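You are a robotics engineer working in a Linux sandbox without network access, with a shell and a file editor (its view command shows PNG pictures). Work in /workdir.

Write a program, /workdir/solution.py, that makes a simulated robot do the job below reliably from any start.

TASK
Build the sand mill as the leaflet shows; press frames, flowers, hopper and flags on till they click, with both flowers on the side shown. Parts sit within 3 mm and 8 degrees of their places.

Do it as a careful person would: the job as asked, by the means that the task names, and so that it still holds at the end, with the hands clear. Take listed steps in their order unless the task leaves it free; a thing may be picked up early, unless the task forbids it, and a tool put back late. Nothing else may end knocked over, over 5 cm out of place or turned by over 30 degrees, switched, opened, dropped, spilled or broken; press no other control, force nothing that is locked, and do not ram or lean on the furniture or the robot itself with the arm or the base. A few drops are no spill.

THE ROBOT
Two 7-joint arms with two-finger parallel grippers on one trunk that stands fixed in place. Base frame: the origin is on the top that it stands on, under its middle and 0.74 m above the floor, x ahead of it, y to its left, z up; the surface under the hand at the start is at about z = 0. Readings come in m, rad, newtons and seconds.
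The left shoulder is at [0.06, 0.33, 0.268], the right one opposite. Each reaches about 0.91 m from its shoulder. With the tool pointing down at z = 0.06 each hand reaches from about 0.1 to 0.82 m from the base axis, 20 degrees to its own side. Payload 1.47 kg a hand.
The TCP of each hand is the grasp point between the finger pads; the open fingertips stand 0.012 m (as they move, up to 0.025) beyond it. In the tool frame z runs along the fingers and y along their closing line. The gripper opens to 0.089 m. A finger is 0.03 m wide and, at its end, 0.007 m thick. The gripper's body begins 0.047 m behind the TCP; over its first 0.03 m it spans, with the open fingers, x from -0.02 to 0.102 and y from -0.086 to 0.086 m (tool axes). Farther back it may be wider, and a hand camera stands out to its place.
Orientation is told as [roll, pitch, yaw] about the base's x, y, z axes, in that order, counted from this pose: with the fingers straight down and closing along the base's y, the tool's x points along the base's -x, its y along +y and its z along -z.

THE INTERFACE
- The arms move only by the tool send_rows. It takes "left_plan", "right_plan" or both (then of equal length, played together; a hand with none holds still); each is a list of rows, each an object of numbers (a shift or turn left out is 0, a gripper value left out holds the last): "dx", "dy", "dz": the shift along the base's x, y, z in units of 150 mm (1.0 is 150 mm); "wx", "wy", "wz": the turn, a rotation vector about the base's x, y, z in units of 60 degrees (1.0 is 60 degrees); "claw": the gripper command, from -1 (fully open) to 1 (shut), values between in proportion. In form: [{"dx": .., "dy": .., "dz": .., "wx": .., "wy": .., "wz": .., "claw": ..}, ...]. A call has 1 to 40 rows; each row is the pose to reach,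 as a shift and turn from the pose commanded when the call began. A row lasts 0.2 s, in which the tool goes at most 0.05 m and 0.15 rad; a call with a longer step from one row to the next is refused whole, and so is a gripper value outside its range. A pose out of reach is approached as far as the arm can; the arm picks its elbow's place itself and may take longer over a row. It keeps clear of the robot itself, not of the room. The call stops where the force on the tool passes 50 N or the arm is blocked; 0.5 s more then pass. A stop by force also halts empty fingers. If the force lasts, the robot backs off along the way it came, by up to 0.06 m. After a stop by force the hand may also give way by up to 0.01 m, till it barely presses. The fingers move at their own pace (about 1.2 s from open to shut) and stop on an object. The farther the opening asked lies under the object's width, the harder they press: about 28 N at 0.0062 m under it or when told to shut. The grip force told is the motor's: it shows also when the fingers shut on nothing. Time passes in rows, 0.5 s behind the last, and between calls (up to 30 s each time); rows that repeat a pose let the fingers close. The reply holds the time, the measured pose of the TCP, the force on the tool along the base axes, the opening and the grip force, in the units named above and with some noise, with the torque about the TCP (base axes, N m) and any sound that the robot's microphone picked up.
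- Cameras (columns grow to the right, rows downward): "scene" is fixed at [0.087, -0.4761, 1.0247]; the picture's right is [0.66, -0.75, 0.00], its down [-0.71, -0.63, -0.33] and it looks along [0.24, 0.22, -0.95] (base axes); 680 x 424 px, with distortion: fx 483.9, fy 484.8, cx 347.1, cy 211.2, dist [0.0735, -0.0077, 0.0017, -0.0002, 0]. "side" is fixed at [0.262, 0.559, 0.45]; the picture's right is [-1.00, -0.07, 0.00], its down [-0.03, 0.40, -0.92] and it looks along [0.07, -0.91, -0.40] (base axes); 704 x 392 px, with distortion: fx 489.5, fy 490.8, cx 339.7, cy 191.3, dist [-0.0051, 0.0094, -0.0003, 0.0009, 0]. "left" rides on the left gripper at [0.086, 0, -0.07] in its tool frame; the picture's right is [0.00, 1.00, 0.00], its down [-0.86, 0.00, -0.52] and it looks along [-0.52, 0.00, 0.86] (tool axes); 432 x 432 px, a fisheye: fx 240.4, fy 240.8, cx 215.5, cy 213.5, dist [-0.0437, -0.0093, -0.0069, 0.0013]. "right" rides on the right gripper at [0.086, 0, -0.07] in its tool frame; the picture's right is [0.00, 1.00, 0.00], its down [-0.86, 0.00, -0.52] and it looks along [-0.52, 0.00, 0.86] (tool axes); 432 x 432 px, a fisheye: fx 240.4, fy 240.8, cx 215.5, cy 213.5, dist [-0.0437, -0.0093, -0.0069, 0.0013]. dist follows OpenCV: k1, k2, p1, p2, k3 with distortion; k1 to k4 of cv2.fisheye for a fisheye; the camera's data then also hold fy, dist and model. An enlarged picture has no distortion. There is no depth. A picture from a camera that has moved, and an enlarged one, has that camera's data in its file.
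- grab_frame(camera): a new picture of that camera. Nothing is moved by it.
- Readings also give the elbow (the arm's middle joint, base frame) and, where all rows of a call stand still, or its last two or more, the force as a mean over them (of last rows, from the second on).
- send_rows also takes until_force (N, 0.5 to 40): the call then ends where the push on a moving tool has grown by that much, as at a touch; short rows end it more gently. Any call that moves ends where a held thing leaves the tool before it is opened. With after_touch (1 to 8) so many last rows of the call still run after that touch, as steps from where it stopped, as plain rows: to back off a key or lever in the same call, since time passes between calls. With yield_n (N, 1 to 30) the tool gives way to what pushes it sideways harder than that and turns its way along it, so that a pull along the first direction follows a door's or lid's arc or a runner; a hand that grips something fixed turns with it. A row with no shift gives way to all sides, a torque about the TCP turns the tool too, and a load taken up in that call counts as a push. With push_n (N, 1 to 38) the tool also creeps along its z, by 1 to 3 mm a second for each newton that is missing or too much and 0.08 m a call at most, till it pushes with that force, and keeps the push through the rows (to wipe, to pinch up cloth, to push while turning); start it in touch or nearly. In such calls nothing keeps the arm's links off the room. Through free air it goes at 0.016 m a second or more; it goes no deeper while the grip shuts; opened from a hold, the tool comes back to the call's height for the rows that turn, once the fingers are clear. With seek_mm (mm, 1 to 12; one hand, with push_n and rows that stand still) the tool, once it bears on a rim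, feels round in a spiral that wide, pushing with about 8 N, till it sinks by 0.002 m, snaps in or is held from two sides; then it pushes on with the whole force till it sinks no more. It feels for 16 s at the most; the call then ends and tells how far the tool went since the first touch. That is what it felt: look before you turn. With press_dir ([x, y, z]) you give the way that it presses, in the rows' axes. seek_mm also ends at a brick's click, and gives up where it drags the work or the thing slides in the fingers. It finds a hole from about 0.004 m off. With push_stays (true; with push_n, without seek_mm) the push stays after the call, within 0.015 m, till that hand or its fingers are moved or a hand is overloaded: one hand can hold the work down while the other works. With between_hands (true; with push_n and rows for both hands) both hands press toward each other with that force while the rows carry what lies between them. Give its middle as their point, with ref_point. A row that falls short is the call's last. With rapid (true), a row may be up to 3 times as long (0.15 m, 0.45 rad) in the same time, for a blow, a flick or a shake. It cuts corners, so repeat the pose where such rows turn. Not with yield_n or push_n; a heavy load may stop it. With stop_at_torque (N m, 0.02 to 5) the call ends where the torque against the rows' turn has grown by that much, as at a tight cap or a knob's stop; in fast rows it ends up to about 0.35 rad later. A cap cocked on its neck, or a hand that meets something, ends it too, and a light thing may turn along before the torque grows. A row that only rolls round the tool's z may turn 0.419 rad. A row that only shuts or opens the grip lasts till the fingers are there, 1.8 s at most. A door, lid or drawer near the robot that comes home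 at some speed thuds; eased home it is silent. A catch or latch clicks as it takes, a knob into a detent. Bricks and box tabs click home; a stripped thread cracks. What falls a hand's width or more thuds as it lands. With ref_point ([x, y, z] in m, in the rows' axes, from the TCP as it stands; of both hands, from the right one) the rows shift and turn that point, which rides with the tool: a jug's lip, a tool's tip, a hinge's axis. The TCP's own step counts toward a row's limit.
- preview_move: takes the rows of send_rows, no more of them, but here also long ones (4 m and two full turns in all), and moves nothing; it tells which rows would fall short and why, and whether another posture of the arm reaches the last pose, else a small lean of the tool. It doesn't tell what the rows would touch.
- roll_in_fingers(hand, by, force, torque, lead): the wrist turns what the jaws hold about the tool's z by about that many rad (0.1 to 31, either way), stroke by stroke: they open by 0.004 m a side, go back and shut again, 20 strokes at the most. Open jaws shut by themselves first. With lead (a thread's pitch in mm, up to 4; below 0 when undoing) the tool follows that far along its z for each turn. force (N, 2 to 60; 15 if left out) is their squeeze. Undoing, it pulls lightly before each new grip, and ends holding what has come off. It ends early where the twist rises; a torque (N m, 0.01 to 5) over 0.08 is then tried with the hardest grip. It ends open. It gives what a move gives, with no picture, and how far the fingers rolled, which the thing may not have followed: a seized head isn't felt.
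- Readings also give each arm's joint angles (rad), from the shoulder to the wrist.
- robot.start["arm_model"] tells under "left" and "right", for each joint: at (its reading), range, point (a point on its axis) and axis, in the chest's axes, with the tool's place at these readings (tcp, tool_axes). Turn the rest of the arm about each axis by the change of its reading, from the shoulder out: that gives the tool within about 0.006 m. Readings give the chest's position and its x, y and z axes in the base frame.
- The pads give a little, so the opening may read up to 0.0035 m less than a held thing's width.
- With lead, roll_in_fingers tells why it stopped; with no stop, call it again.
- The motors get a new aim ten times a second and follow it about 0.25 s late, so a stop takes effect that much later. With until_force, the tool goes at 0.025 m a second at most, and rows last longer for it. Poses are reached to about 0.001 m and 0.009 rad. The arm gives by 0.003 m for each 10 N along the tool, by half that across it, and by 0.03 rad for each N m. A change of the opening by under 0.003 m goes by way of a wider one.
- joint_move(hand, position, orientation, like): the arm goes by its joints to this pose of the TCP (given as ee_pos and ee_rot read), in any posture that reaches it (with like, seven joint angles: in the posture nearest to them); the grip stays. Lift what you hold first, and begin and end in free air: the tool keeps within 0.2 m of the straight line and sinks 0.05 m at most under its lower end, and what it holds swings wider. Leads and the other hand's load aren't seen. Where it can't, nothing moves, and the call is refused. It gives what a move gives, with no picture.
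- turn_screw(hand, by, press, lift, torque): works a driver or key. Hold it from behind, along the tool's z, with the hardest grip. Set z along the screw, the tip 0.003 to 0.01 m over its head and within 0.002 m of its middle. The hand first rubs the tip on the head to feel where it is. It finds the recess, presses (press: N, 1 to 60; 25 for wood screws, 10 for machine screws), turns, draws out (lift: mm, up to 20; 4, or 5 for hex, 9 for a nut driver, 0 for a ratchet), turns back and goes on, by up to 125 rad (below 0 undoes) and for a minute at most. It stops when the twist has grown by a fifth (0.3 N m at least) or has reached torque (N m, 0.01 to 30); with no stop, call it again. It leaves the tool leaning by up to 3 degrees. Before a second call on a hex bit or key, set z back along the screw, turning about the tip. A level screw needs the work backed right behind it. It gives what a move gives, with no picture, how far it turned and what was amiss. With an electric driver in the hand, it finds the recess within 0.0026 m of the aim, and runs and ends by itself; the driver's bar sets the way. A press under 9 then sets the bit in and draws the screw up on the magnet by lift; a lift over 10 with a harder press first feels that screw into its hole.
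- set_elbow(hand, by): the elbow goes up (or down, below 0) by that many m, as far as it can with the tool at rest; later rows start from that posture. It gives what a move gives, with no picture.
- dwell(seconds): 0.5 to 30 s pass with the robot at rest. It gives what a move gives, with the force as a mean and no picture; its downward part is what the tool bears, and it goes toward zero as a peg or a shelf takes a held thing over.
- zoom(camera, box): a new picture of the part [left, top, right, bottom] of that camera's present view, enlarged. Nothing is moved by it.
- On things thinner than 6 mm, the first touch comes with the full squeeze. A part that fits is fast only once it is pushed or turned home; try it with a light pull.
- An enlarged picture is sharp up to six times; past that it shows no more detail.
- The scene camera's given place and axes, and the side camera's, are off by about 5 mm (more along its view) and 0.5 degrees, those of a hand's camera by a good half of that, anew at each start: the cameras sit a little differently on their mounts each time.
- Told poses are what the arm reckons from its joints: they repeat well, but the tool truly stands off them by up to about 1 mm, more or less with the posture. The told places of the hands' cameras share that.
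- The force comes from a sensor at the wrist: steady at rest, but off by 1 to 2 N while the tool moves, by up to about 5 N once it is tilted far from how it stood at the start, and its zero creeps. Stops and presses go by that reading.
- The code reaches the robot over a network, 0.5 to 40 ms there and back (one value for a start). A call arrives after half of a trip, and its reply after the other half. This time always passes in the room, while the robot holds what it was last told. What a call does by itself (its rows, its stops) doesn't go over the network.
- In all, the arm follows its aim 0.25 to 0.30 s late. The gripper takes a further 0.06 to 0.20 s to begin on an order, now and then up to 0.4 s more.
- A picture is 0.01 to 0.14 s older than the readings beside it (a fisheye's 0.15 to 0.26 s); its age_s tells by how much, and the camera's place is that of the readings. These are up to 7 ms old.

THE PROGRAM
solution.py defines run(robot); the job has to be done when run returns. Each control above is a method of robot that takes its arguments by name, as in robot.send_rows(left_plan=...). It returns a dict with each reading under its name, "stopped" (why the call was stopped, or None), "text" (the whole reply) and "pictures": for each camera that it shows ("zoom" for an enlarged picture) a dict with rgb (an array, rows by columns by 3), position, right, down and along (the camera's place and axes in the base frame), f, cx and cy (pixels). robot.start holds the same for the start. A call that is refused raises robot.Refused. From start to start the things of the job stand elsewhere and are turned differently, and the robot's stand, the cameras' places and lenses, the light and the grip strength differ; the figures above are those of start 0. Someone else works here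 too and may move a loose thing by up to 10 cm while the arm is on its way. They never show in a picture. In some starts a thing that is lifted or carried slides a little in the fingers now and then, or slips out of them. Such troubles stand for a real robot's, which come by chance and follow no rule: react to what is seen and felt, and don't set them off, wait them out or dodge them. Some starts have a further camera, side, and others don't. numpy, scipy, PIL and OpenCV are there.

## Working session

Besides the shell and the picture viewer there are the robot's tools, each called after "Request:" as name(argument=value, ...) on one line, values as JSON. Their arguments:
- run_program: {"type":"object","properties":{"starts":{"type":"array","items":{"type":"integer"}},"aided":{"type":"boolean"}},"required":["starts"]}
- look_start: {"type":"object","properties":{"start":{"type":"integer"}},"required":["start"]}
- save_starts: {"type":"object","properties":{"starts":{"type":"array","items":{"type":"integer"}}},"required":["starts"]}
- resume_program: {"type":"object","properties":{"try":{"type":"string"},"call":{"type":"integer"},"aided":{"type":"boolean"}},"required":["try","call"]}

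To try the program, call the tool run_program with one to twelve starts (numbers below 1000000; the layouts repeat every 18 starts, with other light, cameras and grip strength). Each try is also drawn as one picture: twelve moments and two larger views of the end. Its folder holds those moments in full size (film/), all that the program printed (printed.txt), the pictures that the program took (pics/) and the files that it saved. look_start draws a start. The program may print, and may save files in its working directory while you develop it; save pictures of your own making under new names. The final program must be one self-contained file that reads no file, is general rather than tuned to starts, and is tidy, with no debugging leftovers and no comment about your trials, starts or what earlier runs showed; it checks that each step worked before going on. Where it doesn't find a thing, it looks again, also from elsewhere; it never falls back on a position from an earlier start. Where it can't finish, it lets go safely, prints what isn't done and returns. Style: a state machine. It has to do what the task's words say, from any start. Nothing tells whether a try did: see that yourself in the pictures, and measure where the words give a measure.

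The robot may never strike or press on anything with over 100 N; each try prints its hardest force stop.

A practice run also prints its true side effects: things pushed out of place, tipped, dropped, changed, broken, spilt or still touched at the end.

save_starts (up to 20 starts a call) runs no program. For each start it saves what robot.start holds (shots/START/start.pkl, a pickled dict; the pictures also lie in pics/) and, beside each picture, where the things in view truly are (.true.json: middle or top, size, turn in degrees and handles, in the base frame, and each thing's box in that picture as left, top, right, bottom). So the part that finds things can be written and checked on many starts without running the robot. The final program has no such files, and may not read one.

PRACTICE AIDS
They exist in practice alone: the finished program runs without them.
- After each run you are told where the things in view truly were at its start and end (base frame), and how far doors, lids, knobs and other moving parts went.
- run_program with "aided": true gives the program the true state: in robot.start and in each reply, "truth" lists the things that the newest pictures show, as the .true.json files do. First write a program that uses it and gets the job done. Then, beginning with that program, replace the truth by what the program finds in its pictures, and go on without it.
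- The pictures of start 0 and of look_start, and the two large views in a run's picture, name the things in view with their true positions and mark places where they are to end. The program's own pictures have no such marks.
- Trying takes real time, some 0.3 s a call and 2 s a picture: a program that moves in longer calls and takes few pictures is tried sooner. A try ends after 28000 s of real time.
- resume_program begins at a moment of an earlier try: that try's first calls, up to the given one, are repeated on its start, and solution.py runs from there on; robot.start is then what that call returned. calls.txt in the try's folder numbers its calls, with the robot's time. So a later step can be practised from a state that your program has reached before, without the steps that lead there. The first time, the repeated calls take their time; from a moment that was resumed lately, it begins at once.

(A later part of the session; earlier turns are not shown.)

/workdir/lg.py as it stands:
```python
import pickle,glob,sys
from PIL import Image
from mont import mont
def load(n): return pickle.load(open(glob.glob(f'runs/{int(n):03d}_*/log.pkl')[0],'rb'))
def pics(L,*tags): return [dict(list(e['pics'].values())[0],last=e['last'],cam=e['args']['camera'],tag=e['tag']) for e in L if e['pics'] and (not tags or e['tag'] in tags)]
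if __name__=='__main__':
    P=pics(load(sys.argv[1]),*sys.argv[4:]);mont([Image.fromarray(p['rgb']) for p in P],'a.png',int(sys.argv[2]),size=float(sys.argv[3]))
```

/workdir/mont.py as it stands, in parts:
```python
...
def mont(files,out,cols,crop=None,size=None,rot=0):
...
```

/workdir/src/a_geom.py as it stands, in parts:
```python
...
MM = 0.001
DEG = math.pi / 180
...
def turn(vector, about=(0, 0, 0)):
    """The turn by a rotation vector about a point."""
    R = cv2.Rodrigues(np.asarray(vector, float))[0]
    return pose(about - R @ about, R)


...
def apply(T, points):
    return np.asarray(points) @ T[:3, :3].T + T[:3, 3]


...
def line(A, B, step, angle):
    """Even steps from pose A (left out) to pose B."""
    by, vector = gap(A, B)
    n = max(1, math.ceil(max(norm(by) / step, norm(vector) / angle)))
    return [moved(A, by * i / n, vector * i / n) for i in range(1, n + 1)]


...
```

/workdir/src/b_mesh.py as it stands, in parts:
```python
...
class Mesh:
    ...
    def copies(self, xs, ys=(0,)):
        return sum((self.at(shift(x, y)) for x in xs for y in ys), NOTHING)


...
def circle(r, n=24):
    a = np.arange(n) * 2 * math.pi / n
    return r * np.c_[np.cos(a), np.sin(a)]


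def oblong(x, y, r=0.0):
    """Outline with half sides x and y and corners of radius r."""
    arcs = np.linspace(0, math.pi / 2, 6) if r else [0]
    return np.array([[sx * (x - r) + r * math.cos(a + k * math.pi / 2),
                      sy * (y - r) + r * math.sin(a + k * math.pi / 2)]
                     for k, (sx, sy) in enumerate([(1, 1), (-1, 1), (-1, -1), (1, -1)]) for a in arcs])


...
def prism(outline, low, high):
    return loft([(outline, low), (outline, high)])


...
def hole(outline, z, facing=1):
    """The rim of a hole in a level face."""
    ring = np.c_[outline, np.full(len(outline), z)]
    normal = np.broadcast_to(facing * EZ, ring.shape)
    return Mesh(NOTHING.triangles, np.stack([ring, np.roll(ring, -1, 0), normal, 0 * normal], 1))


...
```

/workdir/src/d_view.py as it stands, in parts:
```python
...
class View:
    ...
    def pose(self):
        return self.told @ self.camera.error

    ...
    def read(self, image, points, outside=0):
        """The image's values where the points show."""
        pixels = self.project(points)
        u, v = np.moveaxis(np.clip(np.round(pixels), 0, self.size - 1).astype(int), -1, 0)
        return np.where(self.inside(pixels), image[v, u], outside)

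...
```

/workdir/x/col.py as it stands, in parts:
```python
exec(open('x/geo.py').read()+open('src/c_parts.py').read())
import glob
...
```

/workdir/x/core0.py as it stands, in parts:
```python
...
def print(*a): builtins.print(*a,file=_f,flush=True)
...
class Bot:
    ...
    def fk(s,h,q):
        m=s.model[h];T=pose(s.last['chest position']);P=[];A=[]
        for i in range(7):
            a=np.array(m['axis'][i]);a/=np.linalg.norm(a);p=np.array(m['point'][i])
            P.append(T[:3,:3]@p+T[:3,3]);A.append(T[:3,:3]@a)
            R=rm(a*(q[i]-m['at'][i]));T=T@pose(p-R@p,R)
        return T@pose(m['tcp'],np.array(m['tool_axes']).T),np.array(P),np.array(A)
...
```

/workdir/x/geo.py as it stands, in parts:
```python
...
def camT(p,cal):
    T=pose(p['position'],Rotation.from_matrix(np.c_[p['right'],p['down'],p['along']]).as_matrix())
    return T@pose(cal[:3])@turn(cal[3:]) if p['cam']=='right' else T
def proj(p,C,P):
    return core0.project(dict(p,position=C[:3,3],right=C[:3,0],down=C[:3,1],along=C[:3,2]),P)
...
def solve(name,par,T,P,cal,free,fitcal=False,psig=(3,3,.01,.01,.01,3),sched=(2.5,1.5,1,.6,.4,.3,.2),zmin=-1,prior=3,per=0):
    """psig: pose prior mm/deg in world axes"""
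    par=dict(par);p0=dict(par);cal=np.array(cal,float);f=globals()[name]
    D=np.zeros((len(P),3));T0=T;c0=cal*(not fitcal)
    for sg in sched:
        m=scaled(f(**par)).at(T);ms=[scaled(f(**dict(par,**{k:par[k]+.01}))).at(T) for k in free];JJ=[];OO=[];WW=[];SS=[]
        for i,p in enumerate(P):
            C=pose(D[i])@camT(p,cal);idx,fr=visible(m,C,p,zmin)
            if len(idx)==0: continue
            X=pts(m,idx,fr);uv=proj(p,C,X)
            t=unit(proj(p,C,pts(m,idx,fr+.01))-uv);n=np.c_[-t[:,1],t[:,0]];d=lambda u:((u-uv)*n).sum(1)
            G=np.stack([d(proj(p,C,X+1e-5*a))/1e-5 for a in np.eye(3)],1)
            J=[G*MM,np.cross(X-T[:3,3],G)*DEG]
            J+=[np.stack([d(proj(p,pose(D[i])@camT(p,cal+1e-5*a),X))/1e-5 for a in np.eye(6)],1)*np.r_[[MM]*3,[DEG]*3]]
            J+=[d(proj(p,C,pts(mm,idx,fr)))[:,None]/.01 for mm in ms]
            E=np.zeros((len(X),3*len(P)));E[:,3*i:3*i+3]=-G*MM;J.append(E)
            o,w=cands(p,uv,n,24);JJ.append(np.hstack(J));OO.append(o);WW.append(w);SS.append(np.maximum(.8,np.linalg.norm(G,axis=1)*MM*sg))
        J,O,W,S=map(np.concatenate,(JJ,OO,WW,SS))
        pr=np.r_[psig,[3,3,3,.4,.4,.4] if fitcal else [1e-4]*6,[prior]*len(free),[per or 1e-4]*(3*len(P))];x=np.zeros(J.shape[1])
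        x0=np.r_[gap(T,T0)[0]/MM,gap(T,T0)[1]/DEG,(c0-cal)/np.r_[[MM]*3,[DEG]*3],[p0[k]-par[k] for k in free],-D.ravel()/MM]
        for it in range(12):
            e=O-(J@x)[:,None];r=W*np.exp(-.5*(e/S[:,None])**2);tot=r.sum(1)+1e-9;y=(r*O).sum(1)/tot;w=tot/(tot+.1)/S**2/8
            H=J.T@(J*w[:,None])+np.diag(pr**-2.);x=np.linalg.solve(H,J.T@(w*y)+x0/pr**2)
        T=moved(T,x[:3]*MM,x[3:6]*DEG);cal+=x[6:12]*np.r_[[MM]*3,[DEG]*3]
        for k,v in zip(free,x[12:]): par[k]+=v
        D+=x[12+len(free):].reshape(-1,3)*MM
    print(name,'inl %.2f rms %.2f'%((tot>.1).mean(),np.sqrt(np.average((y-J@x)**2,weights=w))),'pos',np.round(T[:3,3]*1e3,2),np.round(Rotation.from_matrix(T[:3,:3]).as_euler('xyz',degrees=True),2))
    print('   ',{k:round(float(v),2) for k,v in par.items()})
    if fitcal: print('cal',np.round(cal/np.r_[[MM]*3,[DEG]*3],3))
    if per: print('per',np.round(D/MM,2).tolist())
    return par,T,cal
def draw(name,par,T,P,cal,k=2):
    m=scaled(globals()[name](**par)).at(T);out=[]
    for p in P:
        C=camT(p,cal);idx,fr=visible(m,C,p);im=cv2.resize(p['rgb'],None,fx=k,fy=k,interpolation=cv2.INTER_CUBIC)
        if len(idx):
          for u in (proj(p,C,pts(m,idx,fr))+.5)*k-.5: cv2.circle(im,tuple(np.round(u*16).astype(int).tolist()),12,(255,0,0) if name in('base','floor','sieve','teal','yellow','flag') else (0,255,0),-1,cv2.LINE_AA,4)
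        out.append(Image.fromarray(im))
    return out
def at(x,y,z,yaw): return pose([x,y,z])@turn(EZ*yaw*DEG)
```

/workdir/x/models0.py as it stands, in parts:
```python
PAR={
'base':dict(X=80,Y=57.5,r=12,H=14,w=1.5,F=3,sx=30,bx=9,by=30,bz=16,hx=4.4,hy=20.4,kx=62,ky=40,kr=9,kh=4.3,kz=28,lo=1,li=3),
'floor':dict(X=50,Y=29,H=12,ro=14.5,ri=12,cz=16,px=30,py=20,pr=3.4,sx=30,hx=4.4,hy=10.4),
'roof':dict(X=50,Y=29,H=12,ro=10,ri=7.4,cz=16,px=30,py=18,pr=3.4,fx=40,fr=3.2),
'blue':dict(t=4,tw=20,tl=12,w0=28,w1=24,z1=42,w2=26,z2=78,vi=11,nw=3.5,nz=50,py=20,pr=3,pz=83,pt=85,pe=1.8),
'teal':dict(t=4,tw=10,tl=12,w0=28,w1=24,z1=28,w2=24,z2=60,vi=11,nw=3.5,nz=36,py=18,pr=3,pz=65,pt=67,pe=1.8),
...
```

View /workdir/a.png

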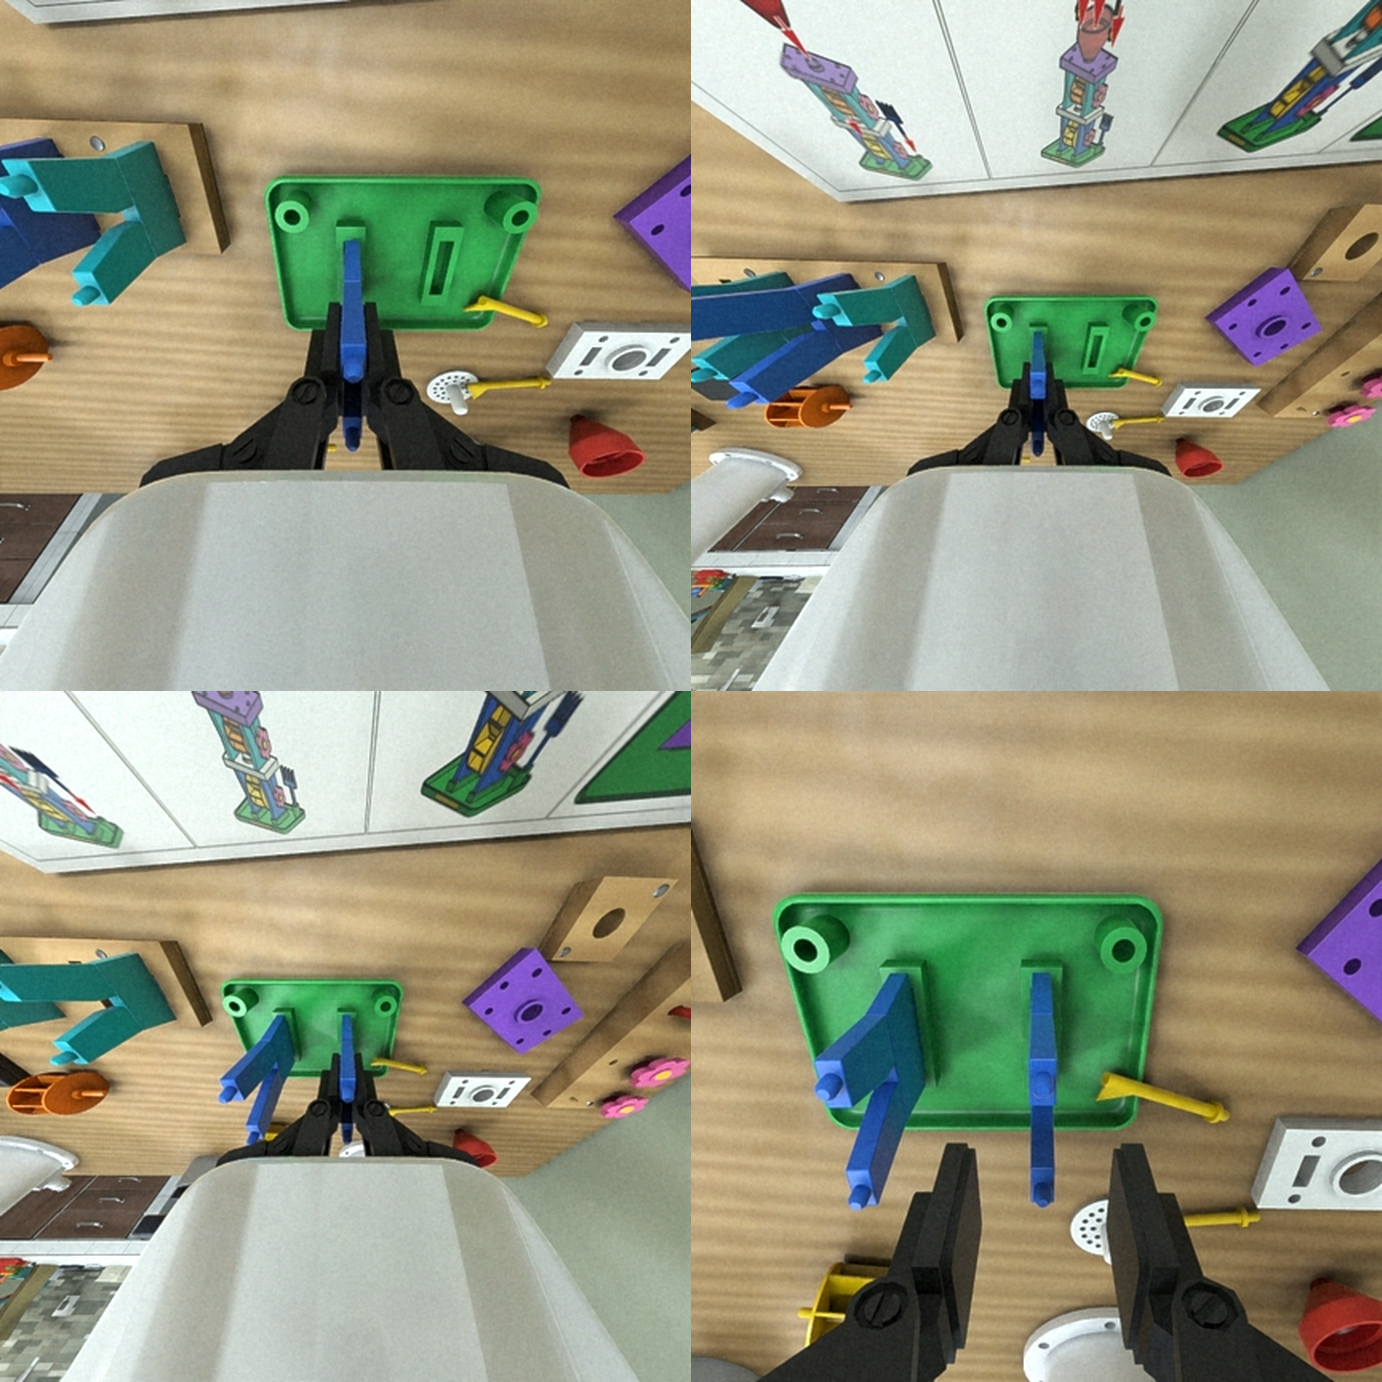

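```bash
cd /workdir; cat > x/g2.py <<'E'
exec(open('x/geo.py').read())
K=np.array([[240.4,0,215.5],[0,240.8,213.5],[0,0,1]]);Dd=np.array([-0.0437,-0.0093,-0.0069,0.0013])
for e in [e for e in load(6)+load(5) if e['name']=='zoom' and e['args']['camera']=='right'][:40:5]:
    l,t,r,b=e['args']['box'];p=e['pics']['zoom']
    n=cv2.fisheye.undistortPoints(np.array([[[l,t],[r,t],[r,b],[l,b]]],float),K,Dd)[0]
    print(e['args']['box'],n.min(0).round(3),n.max(0).round(3),'|',np.round([-p['cx']/p['f'],-p['cy']/p['f'],(432-p['cx'])/p['f'],(432-p['cy'])/p['f']],3))
cal=np.r_[np.array([-1.2,0.2,-2.8])*MM,np.array([-.15,.02,.07])*DEG]
P=pics(load(6))
PAR['base'].update(H=12,F=4,li=4)
for i in(3,4):
    solve('base',PAR['base'],at(.353,-.245,0,-89),[P[i]],cal,[],psig=(5,5,.1,.1,.1,2),sched=(4,3,2,1,.5))
    solve('floor',PAR['floor'],at(.265,-.455,0,-90),[P[i]],cal,[],psig=(5,5,.1,.1,.1,2),sched=(4,3,2,1,.5))
E
python3 x/g2.py | grep -v "^    {"
python3 - <<'E'
s=open('x/geo.py').read()
s=s.replace("D=np.zeros((len(P),3))","D=np.zeros((len(P),6));U=np.r_[[MM]*3,[DEG]*3];PD=lambda i:pose(D[i,:3])@turn(D[i,3:],T[:3,3])").replace("pose(D[i])@","PD(i)@")
s=s.replace("E=np.zeros((len(X),3*len(P)));E[:,3*i:3*i+3]=-G*MM","E=np.zeros((len(X),6*len(P)));E[:,6*i:6*i+6]=-np.hstack(J[:2])").replace("[per or 1e-4]*(3*len(P))","([per or 1e-4]*3+[perr]*3)*len(P)").replace("-D.ravel()/MM","-(D/U).ravel()").replace(".reshape(-1,3)*MM",".reshape(-1,6)*U").replace("per=0):","per=0,perr=1e-4):").replace("np.round(D/MM,2)","np.round(D/U,2)")
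open('x/geo.py','w').write(s)
E
cat > x/g3.py <<'E'
exec(open('x/geo.py').read())
cal=np.r_[np.array([-1.2,0.2,-2.8])*MM,np.array([-.15,.02,.07])*DEG]
def inner(F,sx,bx,by,bz,hx,hy,kx,ky,kr,kh,kz): return (prism(oblong(bx,by),F,bz)+hole(oblong(hx,hy),bz)).copies((-sx,sx))+(prism(circle(kr),F,kz)+hole(circle(kh),kz)).copies((-kx,kx),(ky,))
par={k:PAR['base'][k] for k in 'F,sx,bx,by,bz,hx,hy,kx,ky,kr,kh,kz'.split(',')}
P=pics(load(4),'base')+pics(load(6))[:1]
par,T,c=solve('inner',par,at(.3505,-.245,0,-89),P,cal,[k for k in par if k not in('kz','kx')],psig=(1,1,.01,.01,.01,.3),sched=(1,.7,.5,.3,.2,.2),per=2,perr=1)
par,T,c=solve('inner',par,at(.3505,-.245,0,-89),P,cal,[k for k in par if k not in('kz','kx')],True,psig=(1,1,.01,.01,.01,.3),sched=(1,.7,.5,.3,.2,.2),per=.3,perr=.05)
E
python3 x/g3.py
```

```text
[105, 70, 326, 290] [-0.6   -0.778] [0.6   0.362] | [-0.599 -0.807  0.601  0.393]
[81, 65, 348, 332] [-0.793 -0.874] [0.776 0.638] | [-0.793 -0.902  0.777  0.668]
[86, 68, 343, 326] [-0.744 -0.835] [0.728 0.59 ] | [-0.744 -0.858  0.729  0.615]
[187, 157, 326, 296] [-0.125 -0.262] [0.528 0.394] | [-0.126 -0.262  0.53   0.394]
[92, 177, 156, 241] [-0.579 -0.171] [-0.255  0.128] | [-0.579 -0.184 -0.253  0.142]
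[137, 64, 307, 234] [-0.408 -0.794] [0.487 0.09 ] | [-0.408 -0.798  0.487  0.097]
[132, 35, 300, 203] [-0.485 -1.036] [ 0.491 -0.046] | [-0.493 -1.036  0.5   -0.043]
[194, 183, 272, 261] [-0.091 -0.13 ] [0.244 0.205] | [-0.091 -0.13   0.244  0.205]
base inl 0.89 rms 0.60 pos [ 3.4929e+02 -2.4466e+02 -5.0000e-02] [-7.000e-02 -1.400e-01 -8.883e+01]
floor inl 0.96 rms 0.51 pos [ 2.6140e+02 -4.5719e+02  4.0000e-02] [-4.000e-02 -1.200e-01 -9.038e+01]
base inl 0.85 rms 0.57 pos [ 3.4934e+02 -2.4400e+02 -7.0000e-02] [ 1.000e-02 -5.000e-02 -8.861e+01]
floor inl 0.90 rms 0.44 pos [ 2.6403e+02 -4.5505e+02  1.0000e-02] [-1.000e-02 -2.000e-02 -9.087e+01]
inner inl 0.95 rms 0.34 pos [ 350.6  -245.05    0.  ] [  0.    -0.   -88.94]
    {'F': 3.87, 'sx': 30.03, 'bx': 8.9, 'by': 29.79, 'bz': 15.69, 'hx': 4.55, 'hy': 20.54, 'kx': 62.0, 'ky': 40.01, 'kr': 8.98, 'kh': 4.32, 'kz': 28.0}
per [[-0.41, 0.35, -0.2, 0.15, 0.18, -0.18], [0.05, 0.05, 0.01, 0.1, 0.02, 0.02], [0.04, 0.12, -0.25, -0.09, 0.02, -0.03], [0.29, 0.12, -0.03, -0.18, 0.16, -0.04], [-0.15, 0.52, 0.06, 0.1, 0.21, 0.02], [-0.22, -0.04, 0.03, 0.28, 0.07, -0.21], [-0.03, -0.04, 0.06, 0.17, -0.07, -0.22], [0.23, -0.3, 0.1, -0.0, -0.05, 0.01], [-0.18, -0.59, 0.07, -0.19, 0.01, -0.05]]
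inner inl 0.95 rms 0.34 pos [ 350.62 -245.06   -0.  ] [  0.    -0.   -88.93]
    {'F': 3.84, 'sx': 30.03, 'bx': 8.9, 'by': 29.8, 'bz': 15.64, 'hx': 4.55, 'hy': 20.54, 'kx': 62.0, 'ky': 40.01, 'kr': 8.98, 'kh': 4.31, 'kz': 28.0}
cal [-0.557  0.208 -2.778 -0.133 -0.138  0.074]
per [[-0.35, 0.3, -0.16, 0.0, -0.0, -0.02], [-0.04, -0.02, -0.02, 0.0, 0.0, 0.02], [0.01, 0.09, -0.11, -0.0, 0.0, 0.01], [0.33, 0.19, 0.05, -0.0, 0.0, 0.01], [0.03, 0.37, -0.05, -0.0, 0.0, 0.03], [-0.16, -0.09, 0.06, -0.0, 0.0, -0.02], [0.03, -0.08, 0.1, 0.01, 0.0, -0.03], [0.29, -0.27, 0.07, 0.0, -0.0, 0.01], [-0.16, -0.48, 0.07, -0.0, -0.0, -0.01]]
```

```bash
cd /workdir
cat > x/g4.py <<'E'
exec(open('x/geo.py').read())
cal=np.r_[np.array([-.7,0.2,-2.8])*MM,np.array([-.13,-.1,.07])*DEG];L=load(5);out=[]
def rack(X,Y,H): return prism(oblong(X,Y),0,H)
def stand(X,Y,H,hy,fr,sr,sx,fx): return prism(oblong(X,Y),0,H)+hole(circle(fr,16),H).copies((fx,),(-hy,hy))+hole(circle(sr,16),H).copies((sx,),(-hy,hy))
def block(X,H,r,s,sr): return prism(oblong(X,X),0,H)+hole(circle(r),H)+hole(circle(sr,12),H+.5).copies((s,),(-s,))+hole(circle(sr,12),H+.5).copies((-s,),(s,))
for n,P,T,par,show in[('blue',pics(L,'blue2')+pics(load(6))[1:2],at(.395,.04,.0165,0),PAR['blue'],[]),('teal',pics(L,'teal'),at(.395,-.11,.0165,0),PAR['teal'],[]),
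   ('rack',pics(L,'teal','blue2')+pics(L,'fingers')[:1],at(.395,-.035,0,0),dict(X=38,Y=100,H=16),[1,7]),
   ('stand',pics(L,'flower','flower2','rake')+pics(load(4),'')[1:2],at(.33,-.595,0,0),dict(X=85,Y=50,H=22,hy=33,fr=3.5,sr=4.3,sx=60,fx=-5),[0,-1]),
   ('block',pics(L,'roof'),at(.445,-.495,0,0),dict(X=23,H=14,r=8.5,s=17,sr=3),[0,1])]:
    fr=n in('blue','teal')
    par,T,_=solve(n,par,T,P,cal,list(par),psig=(.3,.3,2,.3,.1,.3) if fr else(3,3,.01,.01,.01,.1),zmin=.0155 if fr else -1,per=.25,sched=(1.5,1,.6,.4,.3,.2) if fr else(4,3,2,1.5,1,.6,.4,.3))
    out+=draw(n,par,T,[P[i] for i in show],cal,1)
mont(out,'a.png',3)
def grip(w):
    tip=-30+math.sqrt(55**2-(w/2-8.9)**2);B=[]
    for x,y0,y1,z0,z1 in[(15,0,7,-38,0),(9,0,12,-38,-10),(15,3,19,-54,-38),(10,10,34,-69,-48),(10,10,42,-105,-66)]:
        B+=[(-x,x,w/2+y0,w/2+y1,tip+z0,tip+z1),(-x,x,-w/2-y1,-w/2-y0,tip+z0,tip+z1)]
    return np.array(B+[(-22,22,-53,53,-77,-47),(-32,32,-53,53,-110,-77),(-39,39,-50,50,-150,-110),(66,104,-16,16,-100,-58),(30,80,-6,6,-120,-85)])*MM
out=[];bot=core0.Bot(type('R',(),dict(start=pickle.load(open('shots/0/start.pkl','rb')))))
s=bot.last
for p in [pics(L,'hand')[3],dict(s['pictures']['side'],cam='side',last=s),pics(L,'arm')[1],dict(s['pictures']['scene'],cam='side',last=s)]:
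    im=p['rgb'].copy();C=camT(p,0)
    for h in('left','right')[p['cam']=='side' and 'dist' not in p:]:
        T,PP,A=bot.fk(h,p['last'][h+'_joint angles'])
        for b in grip(p['last'][h+'_width']/MM):
            c=np.array(list(itertools.product(b[:2],b[2:4],b[4:])));u=np.round(proj(p,C,apply(T,c))).astype(int)
            for i in range(8):
                for k in(1,2,4): cv2.line(im,tuple(u[i].tolist()),tuple(u[i^k].tolist()),(255,0,0),1)
        fa=PP[4]+A[4]*((PP[3]-PP[4])@A[4]);back=PP[6]-T[:3,2]*.1
        for c,r in[(PP[1],.11),(PP[1]*.5+PP[2]*.5,.07),(PP[3],.1),(fa*.8+PP[4]*.2,.08),(fa*.5+PP[4]*.5,.05),(fa*.25+PP[4]*.75,.07),(PP[4],.085),(back,.05),(PP[6]-T[:3,2]*.03,.045),(PP[1]*[1,1,0],.063),(PP[1]*[1,1,.4],.05)]:
            u=proj(p,C,c)[0];cv2.circle(im,tuple(np.round(u).astype(int).tolist()),int(p['f']*r/max(.05,(c-C[:3,3])@C[:3,2])),(0,0,255),1)
    out.append(Image.fromarray(im))
mont(out,'b.png',2)
E
python3 x/g4.py | grep -v ^per
```

```text
blue inl 0.97 rms 0.43 pos [394.98  39.81  15.86] [-0.16 -0.07 -0.11]
    {'t': 3.84, 'tw': 20.0, 'tl': 12.0, 'w0': 27.82, 'w1': 23.84, 'z1': 36.53, 'w2': 27.91, 'z2': 79.78, 'vi': 12.06, 'nw': 3.79, 'nz': 48.1, 'py': 21.01, 'pr': 2.93, 'pz': 85.44, 'pt': 87.14, 'pe': 1.77}
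teal inl 0.98 rms 0.43 pos [ 395.04 -110.     15.96] [-0.09  0.03 -0.23]
    {'t': 3.74, 'tw': 11.0, 'tl': 12.0, 'w0': 27.73, 'w1': 23.78, 'z1': 27.82, 'w2': 27.8, 'z2': 61.77, 'vi': 12.08, 'nw': 3.78, 'nz': 39.06, 'py': 20.94, 'pr': 2.94, 'pz': 67.33, 'pt': 69.05, 'pe': 1.78}
rack inl 0.76 rms 0.50 pos [395.07 -34.89  -0.  ] [-0.    0.   -0.08]
    {'X': 35.8, 'Y': 98.02, 'H': 15.77}
stand inl 0.71 rms 0.53 pos [ 334.12 -594.64   -0.  ] [-0.   -0.   -0.17]
    {'X': 83.62, 'Y': 52.03, 'H': 22.19, 'hy': 32.91, 'fr': 0.01, 'sr': 4.83, 'sx': 56.16, 'fx': -7.51}
block inl 0.31 rms 0.76 pos [ 441.17 -498.88   -0.  ] [ 0.    0.   -0.01]
    {'X': 18.12, 'H': 12.57, 'r': 18.54, 's': 16.45, 'sr': 0.01}
```

View /workdir/a.png

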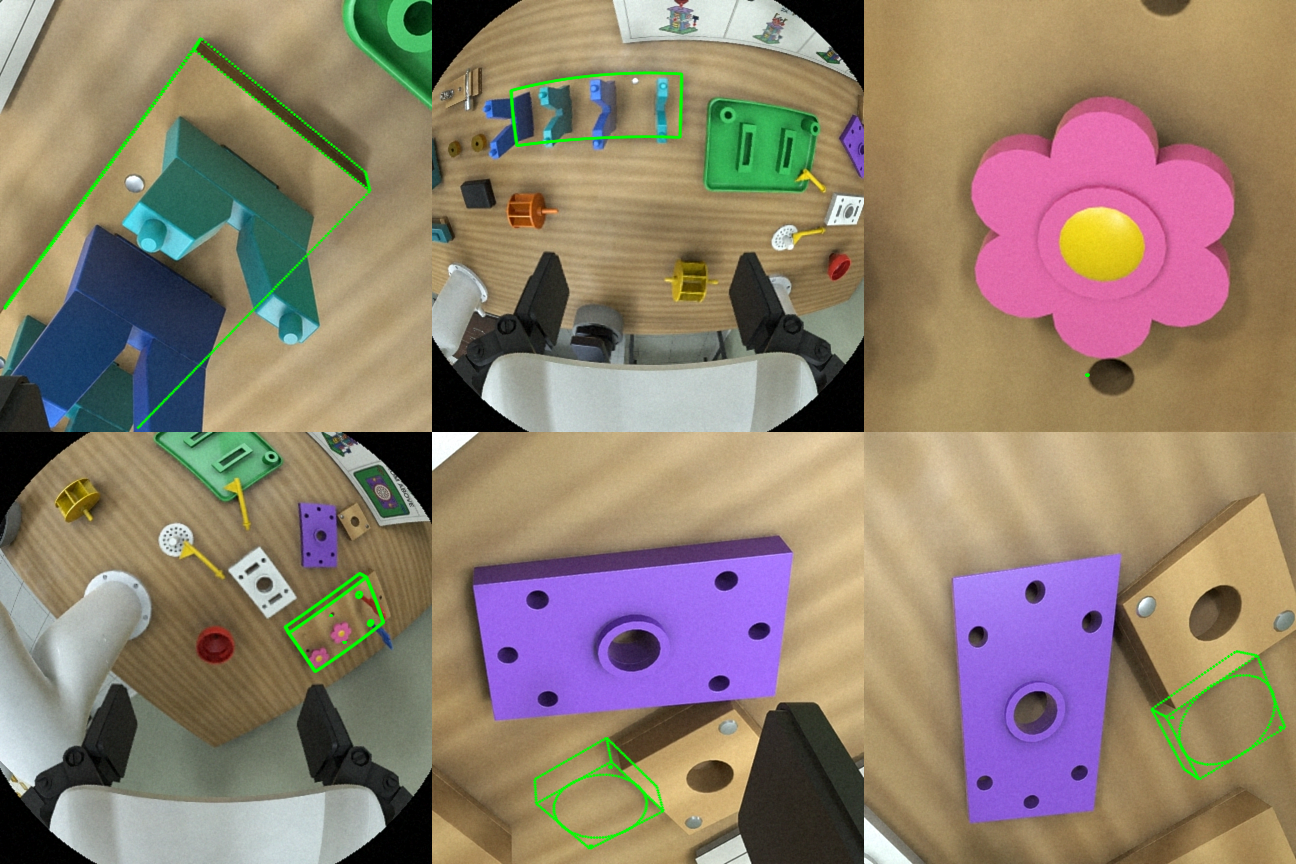

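View /workdir/b.png

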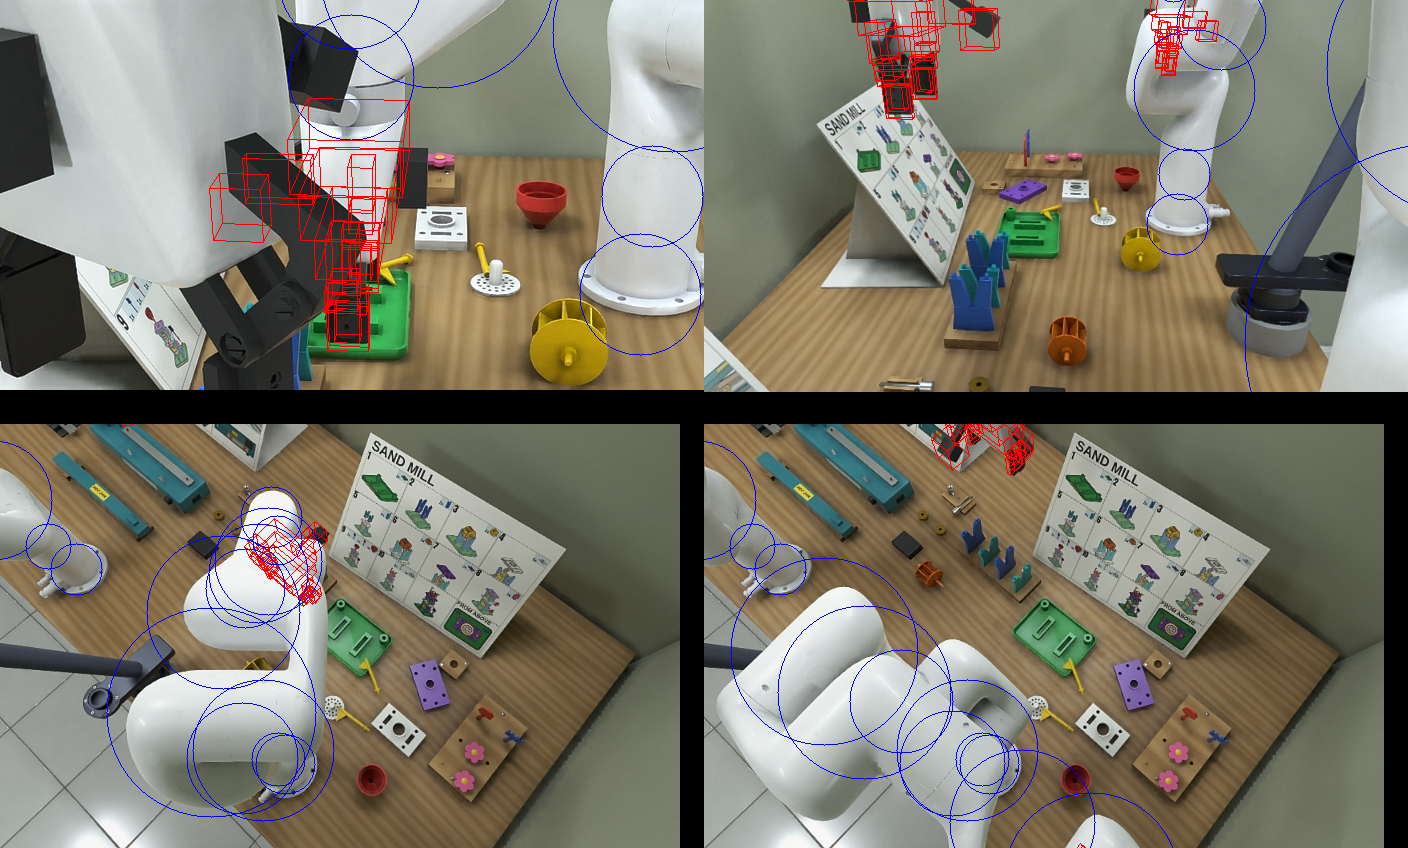

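```bash
cd /workdir && ls && wc -l src/*.py x/*.py
```

```text
a.png
b.png
lg.py
m0.png
m1.png
m2.png
mont.py
o.sh
out.txt
pics
runs
shots
solution.py
src
start0
t0.py
t1.py
x
   92 src/a_geom.py
   93 src/b_mesh.py
  113 src/c_parts.py
  181 src/d_view.py
   27 x/col.py
  101 x/core0.py
   13 x/e1.py
   38 x/e2.py
   31 x/e3.py
   26 x/g1.py
   12 x/g2.py
    7 x/g3.py
   33 x/g4.py
   74 x/geo.py
   54 x/models0.py
   21 x/vis0.py
  916 total
```

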